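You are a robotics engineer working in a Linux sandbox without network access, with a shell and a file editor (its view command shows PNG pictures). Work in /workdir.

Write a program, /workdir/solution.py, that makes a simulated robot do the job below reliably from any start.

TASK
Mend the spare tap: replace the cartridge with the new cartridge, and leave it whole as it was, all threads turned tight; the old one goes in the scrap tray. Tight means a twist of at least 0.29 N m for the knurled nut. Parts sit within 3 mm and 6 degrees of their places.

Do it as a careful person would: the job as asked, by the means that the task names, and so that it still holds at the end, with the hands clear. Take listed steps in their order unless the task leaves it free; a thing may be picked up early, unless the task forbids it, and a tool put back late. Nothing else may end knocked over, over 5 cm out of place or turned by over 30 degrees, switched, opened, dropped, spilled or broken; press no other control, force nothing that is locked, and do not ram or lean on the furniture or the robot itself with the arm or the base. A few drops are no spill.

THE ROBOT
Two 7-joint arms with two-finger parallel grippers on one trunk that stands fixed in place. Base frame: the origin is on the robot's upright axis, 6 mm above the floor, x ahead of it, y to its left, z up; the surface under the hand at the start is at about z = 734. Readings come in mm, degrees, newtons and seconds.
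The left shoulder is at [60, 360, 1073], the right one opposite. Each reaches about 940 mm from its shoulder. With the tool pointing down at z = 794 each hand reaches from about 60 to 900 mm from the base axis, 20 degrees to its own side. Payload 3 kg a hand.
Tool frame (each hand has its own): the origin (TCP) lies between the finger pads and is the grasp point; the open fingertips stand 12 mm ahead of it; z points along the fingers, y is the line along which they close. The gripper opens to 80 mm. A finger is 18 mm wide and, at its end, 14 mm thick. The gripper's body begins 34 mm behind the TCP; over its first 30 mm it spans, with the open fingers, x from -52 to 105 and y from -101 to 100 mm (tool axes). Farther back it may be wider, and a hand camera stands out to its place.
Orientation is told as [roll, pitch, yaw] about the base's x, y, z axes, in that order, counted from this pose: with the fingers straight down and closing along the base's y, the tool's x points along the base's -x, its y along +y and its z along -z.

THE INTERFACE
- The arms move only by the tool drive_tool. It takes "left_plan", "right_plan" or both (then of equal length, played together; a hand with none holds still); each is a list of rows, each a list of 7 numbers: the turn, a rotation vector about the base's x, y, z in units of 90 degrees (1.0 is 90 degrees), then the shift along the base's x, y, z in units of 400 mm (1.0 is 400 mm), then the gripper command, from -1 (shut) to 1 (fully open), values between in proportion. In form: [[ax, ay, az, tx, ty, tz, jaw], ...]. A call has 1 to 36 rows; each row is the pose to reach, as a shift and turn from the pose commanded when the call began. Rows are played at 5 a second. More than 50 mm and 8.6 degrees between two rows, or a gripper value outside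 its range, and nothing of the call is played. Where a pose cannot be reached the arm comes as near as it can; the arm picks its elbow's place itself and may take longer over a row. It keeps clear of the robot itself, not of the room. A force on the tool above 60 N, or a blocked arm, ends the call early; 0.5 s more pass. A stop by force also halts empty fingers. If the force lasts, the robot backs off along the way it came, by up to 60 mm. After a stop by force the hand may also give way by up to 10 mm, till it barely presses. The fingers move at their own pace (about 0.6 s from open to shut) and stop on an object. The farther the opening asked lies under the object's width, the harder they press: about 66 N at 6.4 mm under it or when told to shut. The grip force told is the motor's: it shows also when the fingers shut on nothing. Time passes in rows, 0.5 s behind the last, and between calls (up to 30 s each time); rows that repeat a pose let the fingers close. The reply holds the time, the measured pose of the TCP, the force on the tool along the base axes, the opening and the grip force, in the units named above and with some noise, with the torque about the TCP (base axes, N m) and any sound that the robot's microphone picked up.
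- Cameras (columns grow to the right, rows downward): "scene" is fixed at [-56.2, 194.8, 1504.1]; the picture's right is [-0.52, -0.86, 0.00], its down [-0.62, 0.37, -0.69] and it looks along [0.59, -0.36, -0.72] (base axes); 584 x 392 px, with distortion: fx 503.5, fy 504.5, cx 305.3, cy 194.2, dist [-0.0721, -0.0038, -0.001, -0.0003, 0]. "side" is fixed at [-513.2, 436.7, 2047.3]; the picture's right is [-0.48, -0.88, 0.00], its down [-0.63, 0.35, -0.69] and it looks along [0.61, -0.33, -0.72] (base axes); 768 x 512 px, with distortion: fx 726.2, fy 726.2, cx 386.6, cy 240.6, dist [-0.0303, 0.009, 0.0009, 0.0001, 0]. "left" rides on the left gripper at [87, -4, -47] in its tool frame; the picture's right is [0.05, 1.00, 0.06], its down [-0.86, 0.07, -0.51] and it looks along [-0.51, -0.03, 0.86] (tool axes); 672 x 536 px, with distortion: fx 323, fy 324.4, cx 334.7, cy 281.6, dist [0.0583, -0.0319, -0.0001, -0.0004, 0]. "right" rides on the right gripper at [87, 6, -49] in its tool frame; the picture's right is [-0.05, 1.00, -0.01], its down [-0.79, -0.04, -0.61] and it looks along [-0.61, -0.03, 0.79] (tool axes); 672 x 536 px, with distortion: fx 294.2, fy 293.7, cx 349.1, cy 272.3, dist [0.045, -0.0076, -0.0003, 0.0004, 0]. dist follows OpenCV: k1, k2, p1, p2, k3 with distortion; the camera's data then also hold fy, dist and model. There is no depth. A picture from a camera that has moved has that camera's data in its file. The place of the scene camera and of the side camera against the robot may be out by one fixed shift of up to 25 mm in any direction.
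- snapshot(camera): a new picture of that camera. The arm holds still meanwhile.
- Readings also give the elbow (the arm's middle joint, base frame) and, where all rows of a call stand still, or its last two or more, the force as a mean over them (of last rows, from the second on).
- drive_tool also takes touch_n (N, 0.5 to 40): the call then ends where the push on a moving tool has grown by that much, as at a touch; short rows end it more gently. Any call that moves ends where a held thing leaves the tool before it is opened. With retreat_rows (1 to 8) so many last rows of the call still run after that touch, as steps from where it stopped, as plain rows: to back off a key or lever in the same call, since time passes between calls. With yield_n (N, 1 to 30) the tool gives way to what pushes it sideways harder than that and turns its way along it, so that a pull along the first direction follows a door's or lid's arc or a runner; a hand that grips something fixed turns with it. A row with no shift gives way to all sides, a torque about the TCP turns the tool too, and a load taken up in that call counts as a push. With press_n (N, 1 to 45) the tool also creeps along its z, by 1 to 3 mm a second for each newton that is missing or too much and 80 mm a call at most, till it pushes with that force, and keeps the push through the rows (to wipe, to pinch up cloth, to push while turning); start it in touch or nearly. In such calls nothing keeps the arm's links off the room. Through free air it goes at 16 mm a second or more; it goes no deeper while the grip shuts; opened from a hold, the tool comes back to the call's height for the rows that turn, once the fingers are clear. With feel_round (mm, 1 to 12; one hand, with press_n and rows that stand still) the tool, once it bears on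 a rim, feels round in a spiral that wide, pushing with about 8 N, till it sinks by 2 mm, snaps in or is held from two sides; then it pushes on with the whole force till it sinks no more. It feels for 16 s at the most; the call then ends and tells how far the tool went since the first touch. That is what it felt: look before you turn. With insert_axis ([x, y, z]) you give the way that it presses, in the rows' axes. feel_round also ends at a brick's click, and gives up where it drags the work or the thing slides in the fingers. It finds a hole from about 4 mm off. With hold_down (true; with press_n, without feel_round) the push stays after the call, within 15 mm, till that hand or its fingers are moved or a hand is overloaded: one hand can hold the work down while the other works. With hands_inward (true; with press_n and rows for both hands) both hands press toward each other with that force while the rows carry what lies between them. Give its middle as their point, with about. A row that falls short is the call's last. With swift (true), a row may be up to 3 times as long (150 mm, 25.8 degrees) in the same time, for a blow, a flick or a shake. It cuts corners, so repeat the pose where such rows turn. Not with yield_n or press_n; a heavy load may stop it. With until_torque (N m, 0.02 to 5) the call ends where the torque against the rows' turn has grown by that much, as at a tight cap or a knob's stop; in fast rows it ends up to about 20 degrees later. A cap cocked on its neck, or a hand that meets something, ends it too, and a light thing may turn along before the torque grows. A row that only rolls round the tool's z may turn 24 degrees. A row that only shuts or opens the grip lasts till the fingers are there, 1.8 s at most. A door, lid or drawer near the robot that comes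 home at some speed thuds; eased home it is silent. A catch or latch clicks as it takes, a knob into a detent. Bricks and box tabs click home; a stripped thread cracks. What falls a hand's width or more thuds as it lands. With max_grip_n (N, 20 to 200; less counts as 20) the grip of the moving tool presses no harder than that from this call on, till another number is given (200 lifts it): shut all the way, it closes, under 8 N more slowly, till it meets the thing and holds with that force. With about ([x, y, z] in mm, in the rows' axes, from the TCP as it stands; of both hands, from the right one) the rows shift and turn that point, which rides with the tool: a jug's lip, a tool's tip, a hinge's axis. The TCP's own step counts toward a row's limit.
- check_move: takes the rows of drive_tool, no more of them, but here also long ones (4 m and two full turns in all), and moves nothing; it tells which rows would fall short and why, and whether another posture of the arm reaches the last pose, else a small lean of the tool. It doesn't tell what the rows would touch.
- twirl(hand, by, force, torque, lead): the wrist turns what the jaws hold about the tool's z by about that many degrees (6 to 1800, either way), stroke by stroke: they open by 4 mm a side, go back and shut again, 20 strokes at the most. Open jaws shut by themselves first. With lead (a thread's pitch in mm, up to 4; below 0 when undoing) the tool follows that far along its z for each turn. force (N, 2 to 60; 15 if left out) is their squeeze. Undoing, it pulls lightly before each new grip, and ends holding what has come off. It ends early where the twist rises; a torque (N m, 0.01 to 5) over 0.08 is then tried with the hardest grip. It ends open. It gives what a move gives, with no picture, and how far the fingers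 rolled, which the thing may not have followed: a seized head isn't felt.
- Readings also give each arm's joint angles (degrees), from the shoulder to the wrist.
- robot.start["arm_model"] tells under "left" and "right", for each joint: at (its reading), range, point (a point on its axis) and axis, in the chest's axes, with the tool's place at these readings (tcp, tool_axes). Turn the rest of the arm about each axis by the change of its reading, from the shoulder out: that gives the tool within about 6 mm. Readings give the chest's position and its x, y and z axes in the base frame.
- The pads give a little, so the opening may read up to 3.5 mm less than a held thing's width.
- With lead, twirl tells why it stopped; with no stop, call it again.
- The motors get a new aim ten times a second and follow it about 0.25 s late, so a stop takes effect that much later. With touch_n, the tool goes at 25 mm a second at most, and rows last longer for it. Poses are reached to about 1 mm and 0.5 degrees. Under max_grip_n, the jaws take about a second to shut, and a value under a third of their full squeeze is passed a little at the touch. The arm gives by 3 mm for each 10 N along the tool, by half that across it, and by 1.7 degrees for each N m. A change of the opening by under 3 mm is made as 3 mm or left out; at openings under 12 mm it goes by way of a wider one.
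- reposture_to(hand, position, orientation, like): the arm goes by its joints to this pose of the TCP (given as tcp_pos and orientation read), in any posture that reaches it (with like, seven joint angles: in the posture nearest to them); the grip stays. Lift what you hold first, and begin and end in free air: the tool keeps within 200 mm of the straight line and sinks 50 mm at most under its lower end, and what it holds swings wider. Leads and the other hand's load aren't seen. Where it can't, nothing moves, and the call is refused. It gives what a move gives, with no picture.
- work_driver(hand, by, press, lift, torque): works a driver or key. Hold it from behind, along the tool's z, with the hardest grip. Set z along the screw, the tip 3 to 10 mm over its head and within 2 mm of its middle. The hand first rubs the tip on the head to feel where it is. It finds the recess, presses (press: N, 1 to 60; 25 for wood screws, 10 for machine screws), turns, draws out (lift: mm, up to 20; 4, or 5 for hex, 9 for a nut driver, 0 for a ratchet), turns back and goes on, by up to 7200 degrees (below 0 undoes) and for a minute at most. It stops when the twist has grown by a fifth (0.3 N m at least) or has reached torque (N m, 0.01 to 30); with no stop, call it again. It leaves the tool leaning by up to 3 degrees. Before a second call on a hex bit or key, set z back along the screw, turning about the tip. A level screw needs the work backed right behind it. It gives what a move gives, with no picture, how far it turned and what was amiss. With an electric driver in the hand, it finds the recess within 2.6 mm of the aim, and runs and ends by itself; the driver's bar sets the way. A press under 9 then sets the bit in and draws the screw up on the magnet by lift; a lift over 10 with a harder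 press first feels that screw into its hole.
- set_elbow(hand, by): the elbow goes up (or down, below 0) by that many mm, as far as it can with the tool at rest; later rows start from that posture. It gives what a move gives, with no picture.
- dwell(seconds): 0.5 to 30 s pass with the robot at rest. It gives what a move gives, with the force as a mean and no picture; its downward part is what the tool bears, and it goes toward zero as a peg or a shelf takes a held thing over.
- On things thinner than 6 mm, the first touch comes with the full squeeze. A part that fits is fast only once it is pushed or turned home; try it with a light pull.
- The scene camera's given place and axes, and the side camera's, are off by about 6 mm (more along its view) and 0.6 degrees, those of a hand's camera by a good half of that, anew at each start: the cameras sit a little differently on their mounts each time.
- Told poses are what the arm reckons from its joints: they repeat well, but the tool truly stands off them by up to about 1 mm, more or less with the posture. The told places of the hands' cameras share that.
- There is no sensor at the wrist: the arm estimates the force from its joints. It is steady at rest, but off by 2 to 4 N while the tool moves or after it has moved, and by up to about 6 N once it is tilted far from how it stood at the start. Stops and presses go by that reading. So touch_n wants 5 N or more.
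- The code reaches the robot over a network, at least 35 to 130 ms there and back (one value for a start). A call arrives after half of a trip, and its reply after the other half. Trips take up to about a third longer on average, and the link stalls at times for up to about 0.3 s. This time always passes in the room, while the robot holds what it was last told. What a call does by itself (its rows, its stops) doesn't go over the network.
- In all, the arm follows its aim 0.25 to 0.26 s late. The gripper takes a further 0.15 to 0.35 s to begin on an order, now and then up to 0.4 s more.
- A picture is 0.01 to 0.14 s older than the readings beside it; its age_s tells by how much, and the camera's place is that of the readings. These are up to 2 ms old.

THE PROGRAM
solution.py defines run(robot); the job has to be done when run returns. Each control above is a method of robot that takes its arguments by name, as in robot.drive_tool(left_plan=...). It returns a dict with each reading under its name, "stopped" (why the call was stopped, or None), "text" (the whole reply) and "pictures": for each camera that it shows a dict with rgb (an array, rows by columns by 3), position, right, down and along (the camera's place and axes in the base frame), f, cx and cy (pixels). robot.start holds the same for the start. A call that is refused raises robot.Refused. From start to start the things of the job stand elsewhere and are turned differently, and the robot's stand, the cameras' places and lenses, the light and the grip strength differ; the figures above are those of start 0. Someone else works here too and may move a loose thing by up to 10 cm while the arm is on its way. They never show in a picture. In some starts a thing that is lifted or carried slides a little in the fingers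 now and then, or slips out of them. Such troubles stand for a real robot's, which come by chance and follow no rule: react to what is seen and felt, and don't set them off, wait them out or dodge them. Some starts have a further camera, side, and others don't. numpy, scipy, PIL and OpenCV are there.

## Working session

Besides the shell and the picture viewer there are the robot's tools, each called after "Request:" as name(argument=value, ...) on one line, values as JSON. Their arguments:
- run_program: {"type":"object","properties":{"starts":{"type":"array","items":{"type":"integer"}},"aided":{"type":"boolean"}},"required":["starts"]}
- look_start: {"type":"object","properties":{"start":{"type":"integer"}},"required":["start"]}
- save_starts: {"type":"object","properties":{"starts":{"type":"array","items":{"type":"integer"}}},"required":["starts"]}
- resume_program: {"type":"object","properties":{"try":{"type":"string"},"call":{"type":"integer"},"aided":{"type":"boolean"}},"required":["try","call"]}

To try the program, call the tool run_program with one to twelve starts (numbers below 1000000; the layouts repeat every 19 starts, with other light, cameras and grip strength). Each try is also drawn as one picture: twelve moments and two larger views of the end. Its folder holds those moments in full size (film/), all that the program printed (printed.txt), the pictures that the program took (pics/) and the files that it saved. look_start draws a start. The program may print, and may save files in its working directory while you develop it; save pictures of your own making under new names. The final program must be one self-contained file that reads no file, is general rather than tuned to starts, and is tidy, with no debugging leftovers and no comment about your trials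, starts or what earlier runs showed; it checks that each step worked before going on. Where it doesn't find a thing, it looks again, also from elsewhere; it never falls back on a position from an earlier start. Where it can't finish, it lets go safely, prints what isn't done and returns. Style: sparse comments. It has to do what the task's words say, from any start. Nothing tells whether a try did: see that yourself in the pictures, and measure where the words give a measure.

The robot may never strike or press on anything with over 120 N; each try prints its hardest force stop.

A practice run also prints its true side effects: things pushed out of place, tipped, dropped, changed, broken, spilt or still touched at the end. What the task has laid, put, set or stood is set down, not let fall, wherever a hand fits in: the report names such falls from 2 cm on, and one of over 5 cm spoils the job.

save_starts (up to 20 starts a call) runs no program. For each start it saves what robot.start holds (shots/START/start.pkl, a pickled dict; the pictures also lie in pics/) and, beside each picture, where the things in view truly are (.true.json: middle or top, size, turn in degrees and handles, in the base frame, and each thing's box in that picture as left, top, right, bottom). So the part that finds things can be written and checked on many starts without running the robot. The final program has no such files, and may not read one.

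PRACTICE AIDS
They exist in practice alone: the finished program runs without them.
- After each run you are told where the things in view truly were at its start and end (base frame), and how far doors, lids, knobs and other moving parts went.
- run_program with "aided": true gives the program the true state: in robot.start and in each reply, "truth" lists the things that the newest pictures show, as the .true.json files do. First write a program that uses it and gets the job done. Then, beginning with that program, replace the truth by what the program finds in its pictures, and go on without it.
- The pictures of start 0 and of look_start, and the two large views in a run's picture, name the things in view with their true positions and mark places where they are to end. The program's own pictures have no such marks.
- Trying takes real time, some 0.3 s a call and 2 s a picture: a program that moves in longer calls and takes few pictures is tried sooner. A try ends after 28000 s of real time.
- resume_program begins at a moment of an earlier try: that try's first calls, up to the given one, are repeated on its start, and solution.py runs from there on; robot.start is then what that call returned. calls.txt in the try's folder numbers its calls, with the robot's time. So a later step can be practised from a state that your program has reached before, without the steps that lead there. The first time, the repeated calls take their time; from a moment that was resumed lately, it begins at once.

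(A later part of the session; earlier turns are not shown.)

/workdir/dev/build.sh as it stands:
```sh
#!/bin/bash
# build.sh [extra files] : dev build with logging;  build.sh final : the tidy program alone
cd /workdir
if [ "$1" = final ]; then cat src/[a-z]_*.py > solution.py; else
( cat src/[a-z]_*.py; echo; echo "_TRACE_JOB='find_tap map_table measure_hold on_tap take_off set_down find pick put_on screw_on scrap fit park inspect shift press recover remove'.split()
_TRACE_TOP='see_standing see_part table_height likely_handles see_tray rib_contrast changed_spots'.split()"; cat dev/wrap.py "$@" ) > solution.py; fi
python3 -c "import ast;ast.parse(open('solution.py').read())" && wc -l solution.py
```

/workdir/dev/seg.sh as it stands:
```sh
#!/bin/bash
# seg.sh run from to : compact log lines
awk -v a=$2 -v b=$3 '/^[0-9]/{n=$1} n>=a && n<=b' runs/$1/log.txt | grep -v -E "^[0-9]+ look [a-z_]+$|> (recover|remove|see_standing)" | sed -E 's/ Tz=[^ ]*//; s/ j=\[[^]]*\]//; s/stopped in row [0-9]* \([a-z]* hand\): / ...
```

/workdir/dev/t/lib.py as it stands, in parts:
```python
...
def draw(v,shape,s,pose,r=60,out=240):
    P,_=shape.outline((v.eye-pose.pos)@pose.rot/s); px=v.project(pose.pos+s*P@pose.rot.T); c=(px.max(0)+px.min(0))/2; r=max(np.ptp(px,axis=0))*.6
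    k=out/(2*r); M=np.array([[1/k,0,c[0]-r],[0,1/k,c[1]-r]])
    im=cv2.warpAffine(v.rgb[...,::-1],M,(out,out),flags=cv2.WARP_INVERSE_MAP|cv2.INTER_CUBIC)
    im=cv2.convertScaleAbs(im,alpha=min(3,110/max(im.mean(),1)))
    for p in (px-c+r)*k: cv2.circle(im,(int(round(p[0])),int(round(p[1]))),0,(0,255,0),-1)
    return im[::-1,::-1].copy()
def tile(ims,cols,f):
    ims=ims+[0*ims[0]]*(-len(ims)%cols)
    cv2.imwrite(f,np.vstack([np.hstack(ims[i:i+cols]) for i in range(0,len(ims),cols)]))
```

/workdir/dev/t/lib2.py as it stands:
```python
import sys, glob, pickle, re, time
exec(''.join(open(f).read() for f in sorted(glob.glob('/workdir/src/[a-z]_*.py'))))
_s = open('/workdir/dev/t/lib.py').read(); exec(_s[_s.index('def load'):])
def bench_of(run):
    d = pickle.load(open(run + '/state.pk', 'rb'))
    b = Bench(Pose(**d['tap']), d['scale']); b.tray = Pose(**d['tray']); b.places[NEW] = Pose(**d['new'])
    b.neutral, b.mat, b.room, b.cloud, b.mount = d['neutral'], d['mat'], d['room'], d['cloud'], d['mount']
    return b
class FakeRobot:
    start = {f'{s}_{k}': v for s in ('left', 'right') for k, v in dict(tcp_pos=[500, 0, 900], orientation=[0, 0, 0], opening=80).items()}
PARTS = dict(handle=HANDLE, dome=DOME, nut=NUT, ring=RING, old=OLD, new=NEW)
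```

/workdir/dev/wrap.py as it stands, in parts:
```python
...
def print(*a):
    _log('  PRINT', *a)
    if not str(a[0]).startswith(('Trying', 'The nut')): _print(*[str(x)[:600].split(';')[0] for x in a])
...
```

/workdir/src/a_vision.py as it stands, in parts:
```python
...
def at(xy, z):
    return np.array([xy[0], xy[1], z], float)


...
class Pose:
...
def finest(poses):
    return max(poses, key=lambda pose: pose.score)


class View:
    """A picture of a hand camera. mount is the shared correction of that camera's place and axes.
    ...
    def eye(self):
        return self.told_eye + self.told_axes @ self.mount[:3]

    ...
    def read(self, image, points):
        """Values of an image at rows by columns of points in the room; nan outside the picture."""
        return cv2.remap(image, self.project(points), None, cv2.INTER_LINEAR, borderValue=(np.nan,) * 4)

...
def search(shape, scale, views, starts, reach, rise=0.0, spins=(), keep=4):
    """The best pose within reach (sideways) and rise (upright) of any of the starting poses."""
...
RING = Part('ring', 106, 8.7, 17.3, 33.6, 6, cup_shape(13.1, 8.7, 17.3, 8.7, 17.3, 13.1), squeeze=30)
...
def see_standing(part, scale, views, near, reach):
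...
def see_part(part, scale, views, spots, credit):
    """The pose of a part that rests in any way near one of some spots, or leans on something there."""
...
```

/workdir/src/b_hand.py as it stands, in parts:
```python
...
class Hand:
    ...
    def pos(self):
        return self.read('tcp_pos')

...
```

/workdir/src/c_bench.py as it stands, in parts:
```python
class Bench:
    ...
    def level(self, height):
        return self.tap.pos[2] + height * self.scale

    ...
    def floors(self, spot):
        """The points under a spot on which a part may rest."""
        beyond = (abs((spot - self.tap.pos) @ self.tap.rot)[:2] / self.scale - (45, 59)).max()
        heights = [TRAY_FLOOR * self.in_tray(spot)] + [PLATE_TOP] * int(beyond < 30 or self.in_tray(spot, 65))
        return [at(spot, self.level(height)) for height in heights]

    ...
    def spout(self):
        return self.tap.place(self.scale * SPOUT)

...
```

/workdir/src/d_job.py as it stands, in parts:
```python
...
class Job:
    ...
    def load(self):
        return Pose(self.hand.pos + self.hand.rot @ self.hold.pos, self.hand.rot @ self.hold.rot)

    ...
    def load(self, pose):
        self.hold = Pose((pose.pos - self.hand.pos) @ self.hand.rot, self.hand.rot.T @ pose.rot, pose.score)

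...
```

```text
truly, at the end (base frame, mm): new cartridge middle [430.0, 106.0, 834.0], turned -85.0 degrees; cover dome middle [431.0, 106.0, 832.0], turned -83.0 degrees; mixer handle middle [401.0, 103.0, 870.0], turned -84.0 degrees; cartridge middle [489.0, -49.0, 775.0], turned -84.0 degrees; scrap top [491.0, -49.0, 739.0], turned -78.0 degrees; cream gift box right outer wall middle [326.0, 516.0, 736.0], turned to -0.0 degrees (shut 90.0, open 0.0); cream gift box right wall top middle [307.0, 490.0, 736.0], turned to 0.0 degrees (shut 90.0, open 0.0); cream gift box right front ear middle [260.0, 570.0, 736.0], turned to -0.0 degrees (shut 90.0, open 0.0); cream gift box right inner wall middle [290.0, 463.0, 736.0], turned to 0.0 degrees (shut 90.0, open 0.0); cream gift box right back ear middle [400.0, 476.0, 736.0], turned to 0.0 degrees (shut 90.0, open 0.0); cream gift box middle [394.0, 618.0, 736.0], turned -124.0 degrees; cream gift box front wall middle [324.0, 666.0, 736.0], turned to 0.0 degrees (shut 90.0, open 0.0); cream gift box back wall middle [465.0, 570.0, 736.0], turned to -0.0 degrees (shut 90.0, open 0.0); drip grid middle [475.0, -433.0, 746.0], turned -83.0 degrees
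truly, parts that move: cream gift box right lid wing turns from 90 (shut) to 0 (open) degrees: 0 at the start, 0 to 0 on the way, 0 at the end; cream gift box right back ear turns from 90 (shut) to 0 (open) degrees: 0 at the start, 0 to 0 on the way, 0 at the end; cream gift box right inner wall turns from 90 (shut) to 0 (open) degrees: 0 at the start, 0 to 0 on the way, 0 at the end; cream gift box right wall top turns from 90 (shut) to 0 (open) degrees: 0 at the start, 0 to 0 on the way, 0 at the end; cream gift box tuck flap turns from 90 (shut) to 0 (open) degrees: -0 at the start, -0 to -0 on the way, -0 at the end; cream gift box right outer wall turns from 90 (shut) to 0 (open) degrees: -0 at the start, -0 to -0 on the way, -0 at the end; cream gift box lid turns from 90 (shut) to 0 (open) degrees: -0 at the start, -0 to -0 on the way, -0 at the end; cream gift box back wall turns from 90 (shut) to 0 (open) degrees: -0 at the start, -0 to -0 on the way, -0 at the end
The nut is tightened with 0.43 N m.
The tap is mended.

start 1007: the program ran to its end; ended at 701 s after 372 calls; force stops 0; side effects: none; picture: runs/032_start1007/film.png
truly, at the start (base frame, mm): new cartridge middle [444.0, 90.0, 773.0], turned 89.0 degrees; cover dome middle [448.0, -40.0, 838.0], turned -83.0 degrees; mixer handle middle [415.0, -44.0, 879.0], turned -83.0 degrees; scrap top [496.0, -176.0, 738.0], turned -88.0 degrees; spare tap leaflet middle [698.0, 37.0, 867.0], turned -65.0 degrees; pink soap bottle middle [646.0, -334.0, 783.0], turned -78.0 degrees; green soap bottle middle [613.0, -425.0, 783.0], turned -81.0 degrees; palm brush middle [410.0, -367.0, 769.0], turned -88.0 degrees; pink pump head middle [542.0, -385.0, 745.0], turned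 -64.0 degrees; scrap tray middle [496.0, -176.0, 746.0], turned -88.0 degrees
truly, at the end (base frame, mm): new cartridge middle [446.0, -41.0, 840.0], turned -83.0 degrees; cover dome middle [448.0, -40.0, 838.0], turned -83.0 degrees; mixer handle middle [415.0, -44.0, 879.0], turned -83.0 degrees; cartridge middle [494.0, -176.0, 777.0], turned -82.0 degrees; scrap top [497.0, -176.0, 738.0], turned -88.0 degrees; cream gift box left outer wall middle [298.0, 560.0, 736.0], turned to -0.0 degrees (shut 90.0, open 0.0); cream gift box left back ear middle [382.0, 562.0, 736.0], turned to 0.0 degrees (shut 90.0, open 0.0); cream gift box left wall top middle [294.0, 592.0, 736.0], turned to 0.0 degrees (shut 90.0, open 0.0); cream gift box left inner wall middle [290.0, 624.0, 736.0], turned to 0.0 degrees (shut 90.0, open 0.0); cream gift box middle [313.0, 438.0, 736.0], turned -83.0 degrees; cream gift box back wall middle [398.0, 449.0, 736.0], turned to -0.0 degrees (shut 90.0, open 0.0); cream gift box left front ear middle [215.0, 542.0, 736.0], turned to -0.0 degrees (shut 90.0, open 0.0); palm brush middle [410.0, -367.0, 769.0], turned -88.0 degrees; drip grid middle [461.0, -584.0, 746.0], turned -55.0 degrees; cream gift box left lid wing middle [469.0, 561.0, 736.0], turned to 0.0 degrees (shut 90.0, open 0.0); cream gift box front wall middle [228.0, 428.0, 736.0], turned to 0.0 degrees (shut 90.0, open 0.0)
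truly, parts that move: cream gift box right back ear turns from 90 (shut) to 0 (open) degrees: 0 at the start, 0 to 0 on the way, 0 at the end; cream gift box right inner wall turns from 90 (shut) to 0 (open) degrees: 0 at the start, 0 to 0 on the way, 0 at the end; cream gift box right wall top turns from 90 (shut) to 0 (open) degrees: 0 at the start, 0 to 0 on the way, 0 at the end; cream gift box right lid wing turns from 90 (shut) to 0 (open) degrees: 0 at the start, 0 to 0 on the way, 0 at the end; cream gift box right outer wall turns from 90 (shut) to 0 (open) degrees: -0 at the start, -0 to -0 on the way, -0 at the end; cream gift box back wall turns from 90 (shut) to 0 (open) degrees: -0 at the start, -0 to -0 on the way, -0 at the end; cream gift box right front ear turns from 90 (shut) to 0 (open) degrees: -0 at the start, -0 to -0 on the way, -0 at the end; cream gift box lid turns from 90 (shut) to 0 (open) degrees: -0 at the start, -0 to -0 on the way, -0 at the end
The nut is tightened with 0.72 N m.
The tap is mended.

start 1008: the program ran to its end; ended at 661 s after 349 calls; force stops 0; side effects: none; picture: runs/032_start1008/film.png
truly, at the start (base frame, mm): new cartridge middle [724.0, 84.0, 770.0], turned -29.0 degrees; cover dome middle [601.0, 0.0, 835.0], turned -91.0 degrees; mixer handle middle [568.0, 1.0, 876.0], turned -91.0 degrees; scrap top [630.0, -127.0, 735.0], turned -79.0 degrees; scrap tray middle [630.0, -127.0, 743.0], turned -79.0 degrees; palm brush middle [580.0, -333.0, 767.0], turned -131.0 degrees; pink soap bottle middle [690.0, -336.0, 781.0], turned -65.0 degrees; cream gift box right inner wall middle [611.0, 311.0, 733.0], turned to 0.0 degrees (shut 90.0, open 0.0); cream gift box right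 wall top middle [601.0, 341.0, 733.0], turned to 0.0 degrees (shut 90.0, open 0.0); cream gift box right outer wall middle [591.0, 372.0, 733.0], turned to -0.0 degrees (shut 90.0, open 0.0); cream gift box right front ear middle [508.0, 353.0, 733.0], turned to -0.0 degrees (shut 90.0, open 0.0); spare tap leaflet middle [871.0, 9.0, 864.0], turned -96.0 degrees; cream gift box right back ear middle [668.0, 406.0, 733.0], turned to 0.0 degrees (shut 90.0, open 0.0)
truly, at the end (base frame, mm): new cartridge middle [599.0, 0.0, 837.0], turned -92.0 degrees; cover dome middle [601.0, 0.0, 835.0], turned -91.0 degrees; mixer handle middle [568.0, 1.0, 876.0], turned -91.0 degrees; cartridge middle [627.0, -127.0, 774.0], turned -113.0 degrees; scrap top [630.0, -127.0, 735.0], turned -79.0 degrees; cream gift box left front ear middle [436.0, 571.0, 733.0], turned to -0.0 degrees (shut 90.0, open 0.0); cream gift box front wall middle [471.0, 461.0, 733.0], turned to 0.0 degrees (shut 90.0, open 0.0)
truly, parts that move: cream gift box right inner wall turns from 90 (shut) to 0 (open) degrees: 0 at the start, 0 to 0 on the way, 0 at the end; cream gift box right wall top turns from 90 (shut) to 0 (open) degrees: 0 at the start, 0 to 0 on the way, 0 at the end; cream gift box right outer wall turns from 90 (shut) to 0 (open) degrees: -0 at the start, -0 to -0 on the way, -0 at the end; cream gift box right front ear turns from 90 (shut) to 0 (open) degrees: -0 at the start, -0 to -0 on the way, -0 at the end; cream gift box right back ear turns from 90 (shut) to 0 (open) degrees: 0 at the start, 0 to 0 on the way, 0 at the end; cream gift box front wall turns from 90 (shut) to 0 (open) degrees: 0 at the start, 0 to 0 on the way, 0 at the end; cream gift box right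 lid wing turns from 90 (shut) to 0 (open) degrees: 0 at the start, 0 to 0 on the way, 0 at the end; cream gift box back wall turns from 90 (shut) to 0 (open) degrees: -0 at the start, -0 to -0 on the way, -0 at the end
The nut is tightened with 0.82 N m.
The tap is mended.

start 1009: the program ran to its end; ended at 688 s after 374 calls; force stops 0; side effects: none; picture: runs/032_start1009/film.png
truly, at the start (base frame, mm): new cartridge middle [627.0, 93.0, 771.0], turned 101.0 degrees; cover dome middle [506.0, 62.0, 839.0], turned -94.0 degrees; mixer handle middle [472.0, 65.0, 881.0], turned -94.0 degrees; scrap top [536.0, -85.0, 736.0], turned -84.0 degrees; pink soap bottle middle [605.0, -248.0, 781.0], turned -110.0 degrees; scrap tray middle [536.0, -85.0, 744.0], turned -84.0 degrees; green soap bottle middle [664.0, -347.0, 781.0], turned -119.0 degrees; cream gift box right inner wall middle [560.0, 339.0, 733.0], turned to 0.0 degrees (shut 90.0, open 0.0); cream gift box right front ear middle [460.0, 387.0, 733.0], turned to -0.0 degrees (shut 90.0, open 0.0); palm brush middle [396.0, -270.0, 767.0], turned -101.0 degrees; cream gift box right wall top middle [552.0, 370.0, 733.0], turned to 0.0 degrees (shut 90.0, open 0.0); spare tap leaflet middle [798.0, 86.0, 865.0], turned -105.0 degrees; cream gift box right outer wall middle [543.0, 401.0, 733.0], turned to -0.0 degrees (shut 90.0, open 0.0); pink pump head middle [505.0, -387.0, 743.0], turned -66.0 degrees
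truly, at the end (base frame, mm): new cartridge middle [505.0, 62.0, 841.0], turned -95.0 degrees; cover dome middle [506.0, 62.0, 839.0], turned -94.0 degrees; mixer handle middle [472.0, 65.0, 881.0], turned -94.0 degrees; cartridge middle [532.0, -85.0, 775.0], turned -98.0 degrees; scrap top [536.0, -85.0, 736.0], turned -84.0 degrees; drip grid middle [417.0, -556.0, 744.0], turned -120.0 degrees; cream gift box left front ear middle [400.0, 609.0, 733.0], turned to -0.0 degrees (shut 90.0, open 0.0); cream gift box front wall middle [429.0, 497.0, 733.0], turned to 0.0 degrees (shut 90.0, open 0.0)
truly, parts that move: cream gift box right inner wall turns from 90 (shut) to 0 (open) degrees: 0 at the start, 0 to 0 on the way, 0 at the end; cream gift box right front ear turns from 90 (shut) to 0 (open) degrees: -0 at the start, -0 to -0 on the way, -0 at the end; cream gift box right wall top turns from 90 (shut) to 0 (open) degrees: 0 at the start, 0 to 0 on the way, 0 at the end; cream gift box right outer wall turns from 90 (shut) to 0 (open) degrees: -0 at the start, -0 to -0 on the way, -0 at the end; cream gift box front wall turns from 90 (shut) to 0 (open) degrees: 0 at the start, 0 to 0 on the way, 0 at the end; cream gift box right back ear turns from 90 (shut) to 0 (open) degrees: 0 at the start, 0 to 0 on the way, 0 at the end; cream gift box right lid wing turns from 90 (shut) to 0 (open) degrees: 0 at the start, 0 to 0 on the way, 0 at the end; cream gift box back wall turns from 90 (shut) to 0 (open) degrees: -0 at the start, -0 to -0 on the way, -0 at the end
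The nut is tightened with 0.82 N m.
The tap is mended.

start 1010: the program ran to its end; ended at 710 s after 394 calls; force stops 0; side effects: none; picture: runs/032_start1010/film.png
truly, at the start (base frame, mm): new cartridge middle [363.0, -65.0, 768.0], turned 7.0 degrees; cover dome middle [516.0, -79.0, 833.0], turned -93.0 degrees; mixer handle middle [484.0, -78.0, 874.0], turned -93.0 degrees; scrap top [543.0, -220.0, 734.0], turned -90.0 degrees; palm brush middle [514.0, -384.0, 765.0], turned -106.0 degrees; pink soap bottle middle [587.0, -437.0, 779.0], turned -49.0 degrees; pink pump head middle [480.0, -524.0, 741.0], turned -90.0 degrees; spare tap leaflet middle [746.0, -67.0, 863.0], turned -95.0 degrees; green soap bottle middle [686.0, -497.0, 779.0], turned -136.0 degrees; scrap tray middle [543.0, -220.0, 742.0], turned -90.0 degrees; cream gift box right lid wing middle [649.0, 262.0, 731.0], turned to 0.0 degrees (shut 90.0, open 0.0); cream gift box right back ear middle [562.0, 268.0, 731.0], turned to 0.0 degrees (shut 90.0, open 0.0); cream gift box right inner wall middle [466.0, 214.0, 731.0], turned to 0.0 degrees (shut 90.0, open 0.0); cream gift box right wall top middle [472.0, 245.0, 731.0], turned to 0.0 degrees (shut 90.0, open 0.0); cream gift box right outer wall middle [478.0, 277.0, 731.0], turned to -0.0 degrees (shut 90.0, open 0.0); soap holder middle [615.0, -656.0, 746.0], turned -104.0 degrees
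truly, at the end (base frame, mm): new cartridge middle [515.0, -79.0, 835.0], turned -93.0 degrees; cover dome middle [516.0, -79.0, 833.0], turned -93.0 degrees; mixer handle middle [484.0, -78.0, 874.0], turned -93.0 degrees; cartridge middle [540.0, -217.0, 772.0], turned -94.0 degrees; scrap top [543.0, -220.0, 734.0], turned -90.0 degrees; cream gift box left front ear middle [442.0, 526.0, 731.0], turned to -0.0 degrees (shut 90.0, open 0.0); pink pump head middle [480.0, -524.0, 741.0], turned -90.0 degrees; cream gift box front wall middle [419.0, 413.0, 731.0], turned to 0.0 degrees (shut 90.0, open 0.0)
truly, parts that move: cream gift box right lid wing turns from 90 (shut) to 0 (open) degrees: 0 at the start, 0 to 0 on the way, 0 at the end; cream gift box right back ear turns from 90 (shut) to 0 (open) degrees: 0 at the start, 0 to 0 on the way, 0 at the end; cream gift box right inner wall turns from 90 (shut) to 0 (open) degrees: 0 at the start, 0 to 0 on the way, 0 at the end; cream gift box right wall top turns from 90 (shut) to 0 (open) degrees: 0 at the start, 0 to 0 on the way, 0 at the end; cream gift box right outer wall turns from 90 (shut) to 0 (open) degrees: -0 at the start, -0 to -0 on the way, -0 at the end; cream gift box lid turns from 90 (shut) to 0 (open) degrees: -0 at the start, -0 to -0 on the way, -0 at the end; cream gift box back wall turns from 90 (shut) to 0 (open) degrees: -0 at the start, -0 to -0 on the way, -0 at the end; cream gift box right front ear turns from 90 (shut) to 0 (open) degrees: -0 at the start, -0 to -0 on the way, -0 at the end
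The nut is tightened with 0.86 N m.
The tap is mended.

start 1011: the program ran to its end; ended at 705 s after 380 calls; force stops 0; side effects: none; picture: runs/032_start1011/film.png
truly, at the start (base frame, mm): new cartridge middle [545.0, 134.0, 776.0], turned 140.0 degrees; cover dome middle [484.0, 20.0, 839.0], turned -93.0 degrees; mixer handle middle [452.0, 22.0, 879.0], turned -93.0 degrees; scrap top [502.0, -143.0, 743.0], turned -86.0 degrees; pink soap bottle middle [624.0, -304.0, 788.0], turned -88.0 degrees; green soap bottle middle [652.0, -405.0, 788.0], turned -88.0 degrees; palm brush middle [475.0, -293.0, 776.0], turned -131.0 degrees; pink pump head middle [496.0, -410.0, 749.0], turned -101.0 degrees; cream gift box right lid wing middle [605.0, 420.0, 740.0], turned to 0.0 degrees (shut 90.0, open 0.0); scrap tray middle [502.0, -143.0, 751.0], turned -86.0 degrees; cream gift box right back ear middle [523.0, 448.0, 740.0], turned to 0.0 degrees (shut 90.0, open 0.0); cream gift box tuck flap middle [722.0, 478.0, 740.0], turned to -0.0 degrees (shut 90.0, open 0.0); cream gift box lid middle [650.0, 513.0, 740.0], turned to -0.0 degrees (shut 90.0, open 0.0); cream gift box right inner wall middle [415.0, 421.0, 740.0], turned to 0.0 degrees (shut 90.0, open 0.0); cream gift box right wall top middle [429.0, 450.0, 740.0], turned to 0.0 degrees (shut 90.0, open 0.0); cream gift box right outer wall middle [444.0, 479.0, 740.0], turned to -0.0 degrees (shut 90.0, open 0.0)
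truly, at the end (base frame, mm): new cartridge middle [482.0, 20.0, 841.0], turned -94.0 degrees; cover dome middle [484.0, 20.0, 839.0], turned -93.0 degrees; mixer handle middle [452.0, 22.0, 879.0], turned -94.0 degrees; cartridge middle [499.0, -142.0, 780.0], turned -89.0 degrees; scrap top [502.0, -143.0, 743.0], turned -86.0 degrees; cream gift box right front ear middle [372.0, 523.0, 740.0], turned to -0.0 degrees (shut 90.0, open 0.0); drip grid middle [417.0, -519.0, 749.0], turned -88.0 degrees; cream gift box front wall middle [422.0, 626.0, 740.0], turned to 0.0 degrees (shut 90.0, open 0.0); cream gift box right outer wall middle [444.0, 479.0, 740.0], turned to -0.0 degrees (shut 90.0, open 0.0); cream gift box right wall top middle [429.0, 450.0, 740.0], turned to 0.0 degrees (shut 90.0, open 0.0); cream gift box right inner wall middle [415.0, 421.0, 740.0], turned to 0.0 degrees (shut 90.0, open 0.0); cream gift box middle [498.0, 589.0, 740.0], turned -116.0 degrees
truly, parts that move: cream gift box right lid wing turns from 90 (shut) to 0 (open) degrees: 0 at the start, 0 to 0 on the way, 0 at the end; cream gift box right back ear turns from 90 (shut) to 0 (open) degrees: 0 at the start, 0 to 0 on the way, 0 at the end; cream gift box tuck flap turns from 90 (shut) to 0 (open) degrees: -0 at the start, -0 to -0 on the way, -0 at the end; cream gift box lid turns from 90 (shut) to 0 (open) degrees: -0 at the start, -0 to -0 on the way, -0 at the end; cream gift box right inner wall turns from 90 (shut) to 0 (open) degrees: 0 at the start, 0 to 0 on the way, 0 at the end; cream gift box right wall top turns from 90 (shut) to 0 (open) degrees: 0 at the start, 0 to 0 on the way, 0 at the end; cream gift box right outer wall turns from 90 (shut)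 to 0 (open) degrees: -0 at the start, -0 to -0 on the way, -0 at the end; cream gift box back wall turns from 90 (shut) to 0 (open) degrees: -0 at the start, -0 to -0 on the way, -0 at the end
The nut is tightened with 1.26 N m.
The tap is mended.
```

```bash
cd /workdir; head -c 600 runs/032_start1005/calls.txt; echo; grep -n -i -B6 -A6 "limit\|82 N" runs/032_start1005/calls.txt | cut -c1-220 | head -40; ls runs/032_start1003 runs/032_start1003/film; ls runs/032_start1003/pics | wc -l
```

```text
1 2.0 s drive_tool
2 2.8 s drive_tool
3 4.5 s drive_tool
4 4.6 s snapshot
5 6.0 s drive_tool
6 6.1 s snapshot
7 7.5 s drive_tool
8 7.6 s snapshot
9 9.1 s drive_tool
10 9.2 s snapshot
11 19.3 s drive_tool
12 19.4 s snapshot
13 24.6 s drive_tool
14 24.7 s snapshot
15 28.7 s drive_tool
16 28.8 s snapshot
17 31.4 s drive_tool
18 31.5 s snapshot
19 35.5 s drive_tool
20 35.6 s snapshot
21 39.9 s drive_tool
22 40.0 s snapshot
23 42.5 s drive_tool
24 42.6 s snapshot
25 45.0 s drive_tool
26 46.3 s drive_tool
27 50.1 s drive_tool
28 50.9 s drive_tool
29 52.4 s drive_tool
30 55.7 s drive_tool
31 56.5 s d
runs/032_start1003:
calls.txt
film
film.png
pics
printed.txt
solution.py

runs/032_start1003/film:
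00_0s.png
01_47s.png
02_119s.png
03_169s.png
04_267s.png
05_373s.png
06_605s.png
07_833s.png
08_1031s.png
09_1208s.png
10_1490s.png
11_1661s.png
496
```

View /workdir/runs/032_start1003/film.png

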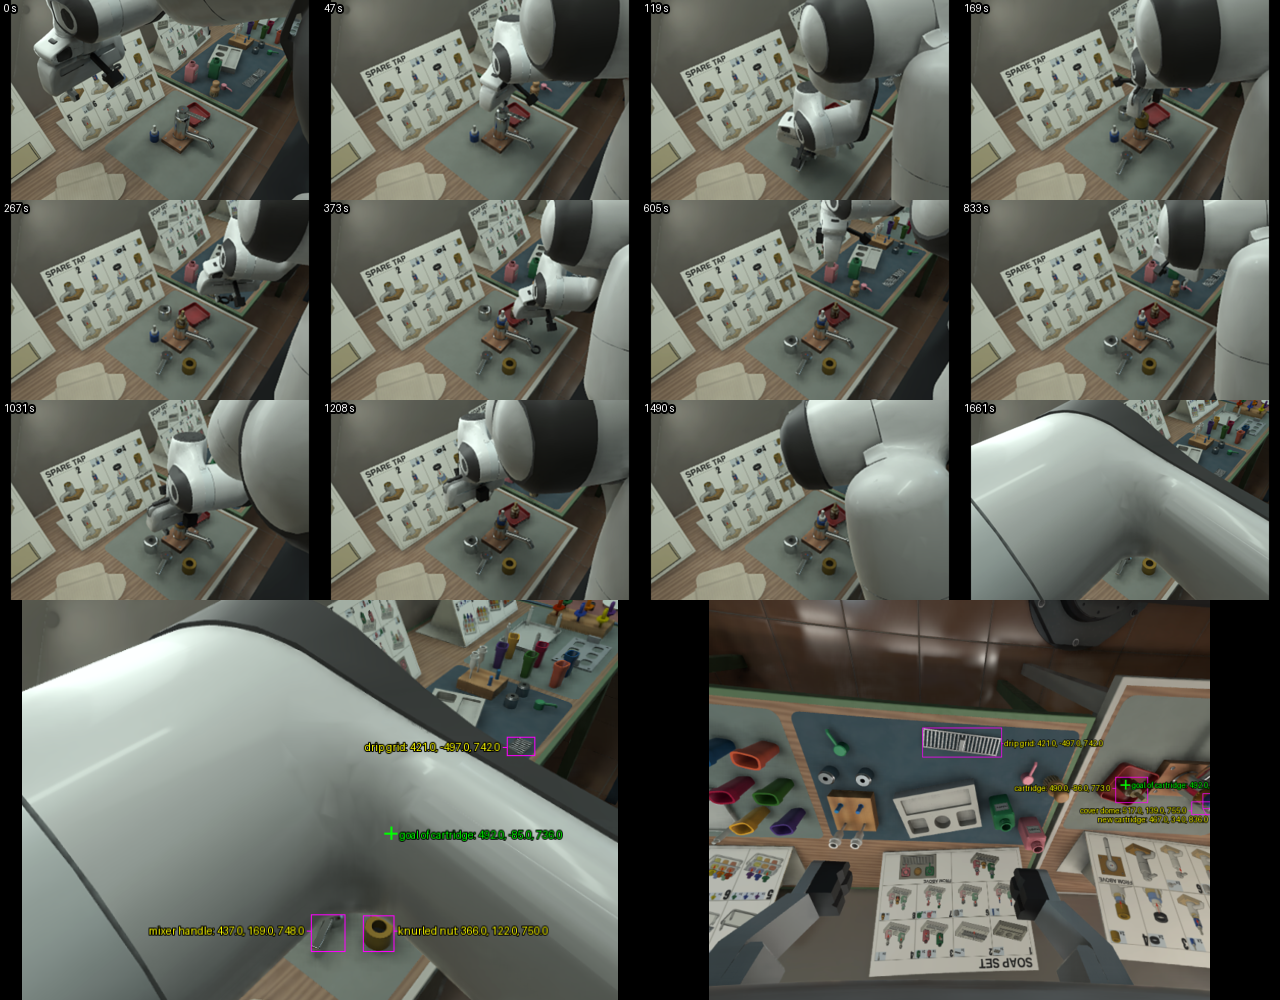

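```bash
cd /workdir && dev/build.sh
```

```text
1655 solution.py
```

Request:
run_program(starts=[1003,1005], aided=true)

```text
start 1003: the program ran to its end; ended at 648 s after 359 calls; force stops 0; side effects: none; picture: runs/033_start1003/film.png
truly, at the start (base frame, mm): new cartridge middle [537.0, 101.0, 769.0], turned 77.0 degrees; cover dome middle [468.0, 35.0, 833.0], turned -89.0 degrees; mixer handle middle [436.0, 34.0, 874.0], turned -89.0 degrees; scrap top [493.0, -90.0, 736.0], turned -102.0 degrees; palm brush middle [505.0, -261.0, 768.0], turned -77.0 degrees; scrap tray middle [493.0, -90.0, 744.0], turned -102.0 degrees; cream gift box right lid wing middle [503.0, 316.0, 733.0], turned to 0.0 degrees (shut 90.0, open 0.0); cream gift box tuck flap middle [621.0, 371.0, 733.0], turned to -0.0 degrees (shut 90.0, open 0.0); pink soap bottle middle [646.0, -282.0, 781.0], turned -81.0 degrees; cream gift box lid middle [550.0, 408.0, 733.0], turned to -0.0 degrees (shut 90.0, open 0.0); cream gift box right back ear middle [421.0, 346.0, 733.0], turned to 0.0 degrees (shut 90.0, open 0.0); pink pump head middle [479.0, -325.0, 742.0], turned -100.0 degrees; green soap bottle middle [579.0, -379.0, 781.0], turned -73.0 degrees; cream gift box back wall middle [475.0, 447.0, 733.0], turned to -0.0 degrees (shut 90.0, open 0.0); spare tap leaflet middle [770.0, 94.0, 864.0], turned -94.0 degrees; cream gift box left lid wing middle [598.0, 499.0, 733.0], turned to 0.0 degrees (shut 90.0, open 0.0)
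truly, at the end (base frame, mm): new cartridge middle [467.0, 34.0, 836.0], turned -89.0 degrees; cover dome middle [468.0, 35.0, 833.0], turned -88.0 degrees; mixer handle middle [436.0, 33.0, 874.0], turned -88.0 degrees; cartridge middle [490.0, -93.0, 773.0], turned -89.0 degrees; scrap top [493.0, -90.0, 736.0], turned -102.0 degrees; cream gift box front wall middle [324.0, 526.0, 733.0], turned to 0.0 degrees (shut 90.0, open 0.0); cream gift box middle [399.0, 486.0, 733.0], turned -118.0 degrees; drip grid middle [421.0, -497.0, 742.0], turned -92.0 degrees; cream gift box left front ear middle [378.0, 627.0, 733.0], turned to -0.0 degrees (shut 90.0, open 0.0); cream gift box right front ear middle [272.0, 424.0, 733.0], turned to -0.0 degrees (shut 90.0, open 0.0); cream gift box left outer wall middle [456.0, 595.0, 733.0], turned to -0.0 degrees (shut 90.0, open 0.0); cream gift box right outer wall middle [343.0, 378.0, 733.0], turned to -0.0 degrees (shut 90.0, open 0.0); cream gift box left wall top middle [471.0, 624.0, 733.0], turned to 0.0 degrees (shut 90.0, open 0.0)
truly, parts that move: cream gift box right lid wing turns from 90 (shut) to 0 (open) degrees: 0 at the start, 0 to 0 on the way, 0 at the end; cream gift box tuck flap turns from 90 (shut) to 0 (open) degrees: -0 at the start, -0 to -0 on the way, -0 at the end; cream gift box lid turns from 90 (shut) to 0 (open) degrees: -0 at the start, -0 to -0 on the way, -0 at the end; cream gift box right back ear turns from 90 (shut) to 0 (open) degrees: 0 at the start, 0 to 0 on the way, 0 at the end; cream gift box back wall turns from 90 (shut) to 0 (open) degrees: -0 at the start, -0 to -0 on the way, -0 at the end; cream gift box left lid wing turns from 90 (shut) to 0 (open) degrees: 0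 at the start, 0 to 0 on the way, 0 at the end; cream gift box right outer wall turns from 90 (shut) to 0 (open) degrees: -0 at the start, -0 to -0 on the way, -0 at the end; cream gift box right wall top turns from 90 (shut) to 0 (open) degrees: 0 at the start, 0 to 0 on the way, 0 at the end
The tap is mended.
calls 359 t 648.3 cpu 70

start 1005: the program ran to its end; ended at 720 s after 395 calls; force stops 1, the hardest at 68 N; side effects: none; picture: runs/033_start1005/film.png
truly, at the start (base frame, mm): new cartridge middle [572.0, 162.0, 783.0], turned -83.0 degrees; cover dome middle [575.0, -39.0, 852.0], turned -92.0 degrees; mixer handle middle [540.0, -38.0, 896.0], turned -92.0 degrees; scrap top [608.0, -187.0, 747.0], turned -87.0 degrees; cream gift box right back ear middle [623.0, 280.0, 744.0], turned to 0.0 degrees (shut 90.0, open 0.0); cream gift box right inner wall middle [530.0, 220.0, 744.0], turned to 0.0 degrees (shut 90.0, open 0.0); cream gift box right wall top middle [534.0, 252.0, 744.0], turned to 0.0 degrees (shut 90.0, open 0.0); cream gift box right lid wing middle [710.0, 279.0, 744.0], turned to 0.0 degrees (shut 90.0, open 0.0); cream gift box right outer wall middle [539.0, 284.0, 744.0], turned to -0.0 degrees (shut 90.0, open 0.0); cream gift box right front ear middle [457.0, 303.0, 744.0], turned to -0.0 degrees (shut 90.0, open 0.0); cream gift box back wall middle [641.0, 393.0, 744.0], turned to -0.0 degrees (shut 90.0, open 0.0); cream gift box lid middle [724.0, 381.0, 744.0], turned to -0.0 degrees (shut 90.0, open 0.0); spare tap leaflet middle [870.0, -6.0, 876.0], turned -107.0 degrees; palm brush middle [505.0, -391.0, 777.0], turned -89.0 degrees; cream gift box middle [556.0, 405.0, 744.0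], turned -98.0 degrees; cream gift box tuck flap middle [803.0, 370.0, 744.0], turned to -0.0 degrees (shut 90.0, open 0.0)
truly, at the end (base frame, mm): new cartridge middle [574.0, -39.0, 854.0], turned -91.0 degrees; cover dome middle [575.0, -39.0, 852.0], turned -88.0 degrees; mixer handle middle [540.0, -38.0, 896.0], turned -92.0 degrees; cartridge middle [603.0, -175.0, 787.0], turned -59.0 degrees; scrap top [608.0, -187.0, 747.0], turned -87.0 degrees; cream gift box left front ear middle [489.0, 531.0, 744.0], turned to -0.0 degrees (shut 90.0, open 0.0); palm brush middle [505.0, -391.0, 777.0], turned -89.0 degrees; drip grid middle [503.0, -609.0, 755.0], turned -80.0 degrees; cream gift box front wall middle [472.0, 417.0, 744.0], turned to 0.0 degrees (shut 90.0, open 0.0)
truly, parts that move: cream gift box right back ear turns from 90 (shut) to 0 (open) degrees: 0 at the start, 0 to 0 on the way, 0 at the end; cream gift box right inner wall turns from 90 (shut) to 0 (open) degrees: 0 at the start, 0 to 0 on the way, 0 at the end; cream gift box right wall top turns from 90 (shut) to 0 (open) degrees: 0 at the start, 0 to 0 on the way, 0 at the end; cream gift box right lid wing turns from 90 (shut) to 0 (open) degrees: 0 at the start, 0 to 0 on the way, 0 at the end; cream gift box right outer wall turns from 90 (shut) to 0 (open) degrees: -0 at the start, -0 to -0 on the way, -0 at the end; cream gift box right front ear turns from 90 (shut) to 0 (open) degrees: -0 at the start, -0 to -0 on the way, -0 at the end; cream gift box back wall turns from 90 (shut) to 0 (open) degrees: -0 at the start, -0 to -0 on the way, -0 at the end; cream gift box lid turns from 90 (shut) to 0 (open) degrees: -0 at the start, -0 to -0 on the way, -0 at the end
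The tap is mended.
calls 395 t 720.2 cpu 65
```

```bash
cd /workdir && n=$(grep "passed its limit" runs/033_start1005/log.txt | cut -d' ' -f1); dev/seg.sh 033_start1005 $((n-16)) $((n+5)) 250 | sed 's/stops so far: 1,the hardest at 68 N//' | cut -c1-230; grep "passed its limit" runs/033_start1005/log.txt | cut -c1-200
```

```text
200 l put_on p=[574.5,-39.2,913.2] o=[0.1,0.3,-1.1] F=[-0.8,-0.3,1.0] w=9.5 g=49 new:[574,-39,883] y-1 t0
201 l put_on p=[574.5,-39.2,913.2] o=[0.1,0.3,-1.1] F=[-0.7,-0.4,1.0] w=9.5 g=49
202 l put_on p=[574.1,-38.8,884.6] o=[0.1,0.3,-1.0] F=[-1.8,0.8,2.7] w=9.5 g=49 TOUCH new:[574,-39,854] y-1 t0
203 l bear_down p=[573.9,-38.7,884.6] o=[-0.1,-0.1,-1.0] F=[-3.0,0.7,6.0] w=9.5 g=50
204 l bear_down p=[574.1,-38.9,884.5] o=[-0.2,-0.1,-1.1] F=[-3.3,1.7,9.9] w=9.5 g=49
205 l bear_down p=[574.4,-39.0,884.5] o=[-0.2,-0.2,-1.0] F=[-4.8,2.7,13.4] w=9.5 g=49
206 l bear_down p=[574.4,-39.1,884.5] o=[-0.3,-0.4,-1.0] F=[-7.3,4.2,17.2] w=9.5 g=49
207 l bear_down p=[574.4,-39.1,884.4] o=[-0.3,-0.5,-1.0] F=[-8.5,4.9,20.4] w=9.5 g=49
208 l bear_down p=[574.4,-39.1,884.4] o=[-0.4,-0.5,-1.0] F=[-9.8,6.0,24.4] w=9.5 g=49
209 l bear_down p=[574.4,-39.1,884.4] o=[-0.4,-0.6,-1.0] F=[-11.6,7.9,29.0] w=9.5 g=49
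210 l bear_down p=[574.4,-39.1,884.3] o=[-0.5,-0.7,-1.0] F=[-12.6,8.4,32.0] w=9.5 g=49
211 l bear_down p=[574.5,-39.2,884.2] o=[-0.5,-0.7,-1.0] F=[-14.4,10.1,36.4] w=9.5 g=49
212 l bear_down p=[574.5,-39.2,884.2] o=[-0.6,-0.8,-1.0] F=[-16.1,11.8,40.8] w=9.5 g=49
213 l bear_down p=[574.6,-39.2,884.1] o=[-0.6,-0.8,-1.0] F=[-17.1,11.4,43.2] w=9.5 g=49
214 l bear_down p=[574.6,-39.2,884.0] o=[-0.7,-1.0,-1.0] F=[-17.3,10.7,46.3] w=9.5 g=49
215 l bear_down p=[574.7,-39.2,883.9] o=[-0.7,-1.1,-1.0] F=[-18.3,12.1,49.1] w=9.5 g=49
216 l bear_down p=[576.8,-38.7,878.8] o=[0.0,-0.9,-1.1] F=[-3.4,0.8,2.0] w=9.5 g=49  the force on the tool passed its limit at 68 N (the readings are from after the 
217 l bear_down p=[577.3,-38.9,879.0] o=[0.0,0.0,-1.0] F=[-0.8,0.3,1.3] w=9.5 g=49  new:[574,-39,855] y-1 t1
 > put_on = 
218 l release p=[577.2,-39.2,878.1] o=[0.0,-0.1,-1.0] F=[-1.6,-0.3,1.0] w=31.3 g=0  new:[574,-39,855] y-1 t0
219 l release p=[577.1,-39.1,923.1] o=[0.0,-0.1,-1.0] F=[-0.4,0.1,0.5] w=31.3 g=0 
220 l on_tap p=[575.9,-39.4,930.8] o=[0.0,0.0,-1.5] F=[-0.2,0.7,-0.5] w=31.3 g=0 
 > on_tap new = <[575.4,-38.6,815.6] y-1.7 s0.27> dz 0.4
216 l bear_down t=397.2 p=[576.8,-38.7,878.8] o=[0.0,-0.9,-1.1] F=[-3.4,0.8,2.0] Tz=0.01 j=[46,32,-8,104,6,44,33] w=9.5 g=49 stops so far: 1, the hardest at 68 N stopped in row 2 (left hand): the forc
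```

```bash
cd /workdir && awk '$2>350 && $2<620 {printf "%s:%s:%s ", $1,int($2),substr($4,1,1)}' runs/032_start1003/calls.txt; echo; ls runs/032_start1003/pics | grep png | awk -F_ '$1>215 && $1<330' | tr '\n' ' '; cat dev/mont.py
```

```text
181:350:d 182:352:d 183:352:s 184:353:d 185:354:d 186:358:d 187:358:d 188:360:d 189:362:d 190:363:d 191:363:s 192:364:d 193:364:s 194:365:d 195:367:d 196:367:s 197:373:d 198:373:s 199:374:d 200:376:d 201:377:d 202:378:d 203:381:d 204:381:s 205:384:d 206:384:s 207:388:d 208:388:s 209:395:c 210:395:c 211:398:d 212:399:d 213:405:d 214:406:d 215:407:d 216:410:d 217:412:d 218:414:d 219:415:c 220:420:d 221:422:d 222:426:d 223:427:d 224:429:d 225:430:d 226:432:d 227:433:d 228:433:s 229:433:d 230:435:d 231:436:d 232:436:s 233:437:d 234:440:d 235:441:d 236:441:s 237:460:d 238:461:d 239:462:d 240:462:s 241:465:d 242:465:s 243:467:d 244:468:s 245:470:d 246:470:s 247:472:d 248:472:s 249:476:d 250:476:s 251:480:d 252:480:s 253:487:d 254:487:s 255:491:d 256:491:s 257:494:d 258:495:s 259:502:d 260:503:d 261:505:d 262:505:s 263:507:d 264:507:s 265:510:d 266:510:s 267:513:d 268:513:s 269:515:d 270:515:s 271:519:d 272:519:s 273:522:d 274:523:s 275:530:d 276:532:r 277:533:d 278:533:s 279:537:d 280:537:s 281:541:d 282:541:s 283:549:c 284:549:c 285:549:c 286:552:d 287:557:d 288:558:d 289:559:d 290:562:d 291:564:d 292:566:d 293:566:c 294:568:d 295:570:d 296:575:d 297:577:d 298:577:s 299:580:d 300:581:d 301:582:d 302:584:d 303:584:s 304:585:d 305:587:d 306:589:d 307:589:s 308:593:d 309:593:s 310:597:d 311:597:s 312:605:d 313:606:d 314:607:r 315:609:d 316:610:d 317:610:s 318:613:d 319:613:s 320:616:d 321:616:s 322:619:d 323:619:s 
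216_left.png 224_left.png 226_left.png 229_left.png 232_left.png 238_left.png 240_left.png 242_left.png 264_left.png 268_left.png 272_left.png 277_left.png 279_left.png 281_left.png 283_left.png 285_left.png 287_left.png 289_left.png 292_left.png 294_left.png 296_left.png 300_left.png 302_left.png 304_left.png 307_left.png 309_left.png 311_left.png 313_left.png 317_left.png 319_left.png 322_left.png #!/usr/bin/env python3
"""mont.py out cols scale [crop l,t,r,b | -] [rot] files..."""
import sys, pickle, numpy as np, cv2
out, cols, sc, crop = sys.argv[1], int(sys.argv[2]), float(sys.argv[3]), sys.argv[4]
fs = sys.argv[5:]
flip = fs[0] == 'rot'
if flip: fs = fs[1:]
ims = []
for f in fs:
    if f.endswith('pkl'):
        d = pickle.load(open(f, 'rb'))
        im = cv2.imdecode(d['png'], 1) if 'png' in d else d['rgb'][..., ::-1]
    else: im = cv2.imread(f)
    if crop != '-':
        l, t, r, b = map(int, crop.split(',')); im = im[t:b, l:r]
    if flip: im = im[::-1, ::-1]
    im = cv2.resize(np.ascontiguousarray(im), None, fx=sc, fy=sc, interpolation=cv2.INTER_CUBIC if sc > 1 else cv2.INTER_AREA)
    cv2.putText(im, '/'.join(f.split('/')[-2:])[:-4][-28:], (3, 12), 0, 0.4, (0, 255, 255), 1)
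    ims.append(im)
h = max(i.shape[0] for i in ims); w = max(i.shape[1] for i in ims)
W = np.zeros((h * ((len(ims) + cols - 1) // cols), w * cols, 3), np.uint8)
for i, im in enumerate(ims): W[i // cols * h:i // cols * h + im.shape[0], i % cols * w:i % cols * w + im.shape[1]] = im
cv2.imwrite(out, W)
```

```bash
cd /workdir && cat > dev/t/newfit.py <<'EOF'
import re,glob,pickle,os,sys
for run in sorted(glob.glob('runs/02[478-9]_*')+glob.glob('runs/03[0-9]_*')):
    if not os.path.exists(run+'/state.pk'): continue
    d=pickle.load(open(run+'/state.pk','rb')); seat=d['tap']['pos'][2]+67.5*d['scale']
    L=open(run+'/log.txt').read().split('\n'); seq=None
    for l in L:
        m=re.search(r'measure_hold += \w+ new cartridge<\[[^,]+, [^,]+, ([^\]]+)\]',l)
        if m and not seq: hz=float(m[1]); seq=[]
        if seq is not None:
            m=re.match(r'\d+ l (put_on|bear_down) .*?p=\[[^,]+,[^,]+,([^\]]+)\].*?F=\[[^,]+,[^,]+,([^\]]+)\]',l)
            if m and float(m[2])+hz-seat<12: seq.append((float(m[2])+hz-seat,float(m[3]),'snap' in l))
            if '> set_down' in l or '!!' in l: seq=None
            if '> put_on' in l:
                if seq:
                    k=[i for i,s in enumerate(seq) if s[2]]
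                    print(run[5:].replace('start',''), f'first {seq[0][0]:.1f} last {seq[-2][0]:.1f} maxF {max(s[1] for s in seq):.0f}', f'snap@{k[0]} from {seq[max(k[0]-1,0)][0]:.1f}' if k else '', f'hold {hz+66*d["scale"]:.1f}', end=' | ')
                break
EOF
python3 dev/t/newfit.py; python3 dev/mont.py my/m.png 4 0.42 - rot runs/032_start1003/pics/{238,240,242,264,268,272,277,279}_left.png
```

```text
030_66 first -0.9 last -0.9 maxF 18  hold -0.9 | 030_68 first -0.7 last -0.7 maxF -1  hold -0.7 | 030_72 first 0.2 last 0.2 maxF 2  hold -0.6 | 030_73 first 1.6 last 0.3 maxF 44  hold 1.7 | 030_76 first 0.3 last 0.3 maxF -0  hold 0.8 | 030_77 first 1.8 last 1.1 maxF 52  hold 1.4 | 031_66 first -0.8 last -0.8 maxF 18  hold -1.3 | 031_74 first 2.1 last 2.0 maxF 51  hold 1.3 | 031_75 first -0.8 last -0.8 maxF 2  hold -1.0 | 031_78 first 2.0 last 1.9 maxF 54  hold 2.7 | 031_79 first 1.1 last 1.2 maxF 51  hold 0.5 | 031_80 first -0.9 last -0.9 maxF 16  hold -0.8 | 031_81 first 12.0 last 0.4 maxF 11  hold -0.7 | 031_82 first -1.0 last -1.0 maxF 18  hold 0.1 | 033_1003 first -0.3 last -0.3 maxF 19  hold -0.3 | 033_1005 first 3.3 last -2.5 maxF 49  hold 2.6 | 
```

View /workdir/my/m.png

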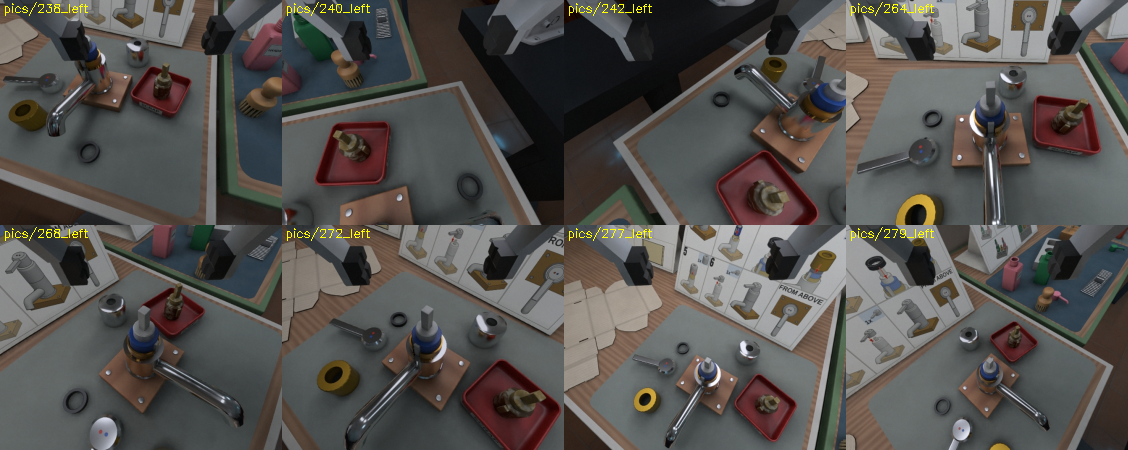

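```bash
cd /workdir && cat runs/032_start1003/pics/285_left.json; cat >> dev/t/lib2.py <<'EOF'
def pic(run, n, mount, side='left'):
    import json
    d = json.load(open(f'{run}/pics/{n:03d}_{side}.json')); d['rgb'] = cv2.imread(f'{run}/pics/{n:03d}_{side}.png')[..., ::-1]
    return View(d, mount)
def tcp_of(v):
    return v.told_eye
EOF
cat > dev/t/r1003.py <<'EOF'
exec(open('/workdir/dev/t/lib2.py').read())
b=bench_of('runs/033_start1003'); run='runs/032_start1003'; ims=[]
b.places={}
for ns in ((285,287,289),(292,294,296),(309,311,313)):
    vs=[View(pic(run,n,b.mount).picture,b.mount,[b.spout()]) for n in ns]
    spot=at(np.mean([v.eye for v in vs],0),b.level(0)); print('spot',spot.round())
    st=see_standing(RING,b.scale,vs,Pose(b.floors(spot)[0],np.eye(3)),96)
    p=see_part(RING,b.scale,vs,b.floors(spot),partial(b.credit,RING,vs))
    print(st.pos.round(),round(st.score,2),p.pos.round(),round(p.tilt),round(p.score,2))
    ims+=[draw(v,RING.shape,b.scale,finest([st,p]),out=130) for v in vs]
tile(ims,9,'my/m.png')
EOF
python3 dev/t/r1003.py
```

```text
{"position": [626.7, -79.5, 965.5], "right": [-0.4682, -0.8833, 0.025], "down": [-0.7471, 0.4108, 0.5225], "along": [-0.4718, 0.226, -0.8522], "f": 340.0, "cx": 340.8, "cy": 265.6, "fy": 340.1, "dist": [0.0634, -0.0394, -0.0018, -0.0007, 0], "model": "radial", "age_s": 0.044}spot [548. -37. 732.]
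[497. -90. 732.] 0.17 [517. -46. 747.] 94 0.3
spot [516. -51. 732.]
[589. -28. 732.] 0.16 [481. -31. 748.] 97 0.26
spot [549. -38. 732.]
[496. -96. 732.] 0.17 [517. -46. 744.] 85 0.25
```

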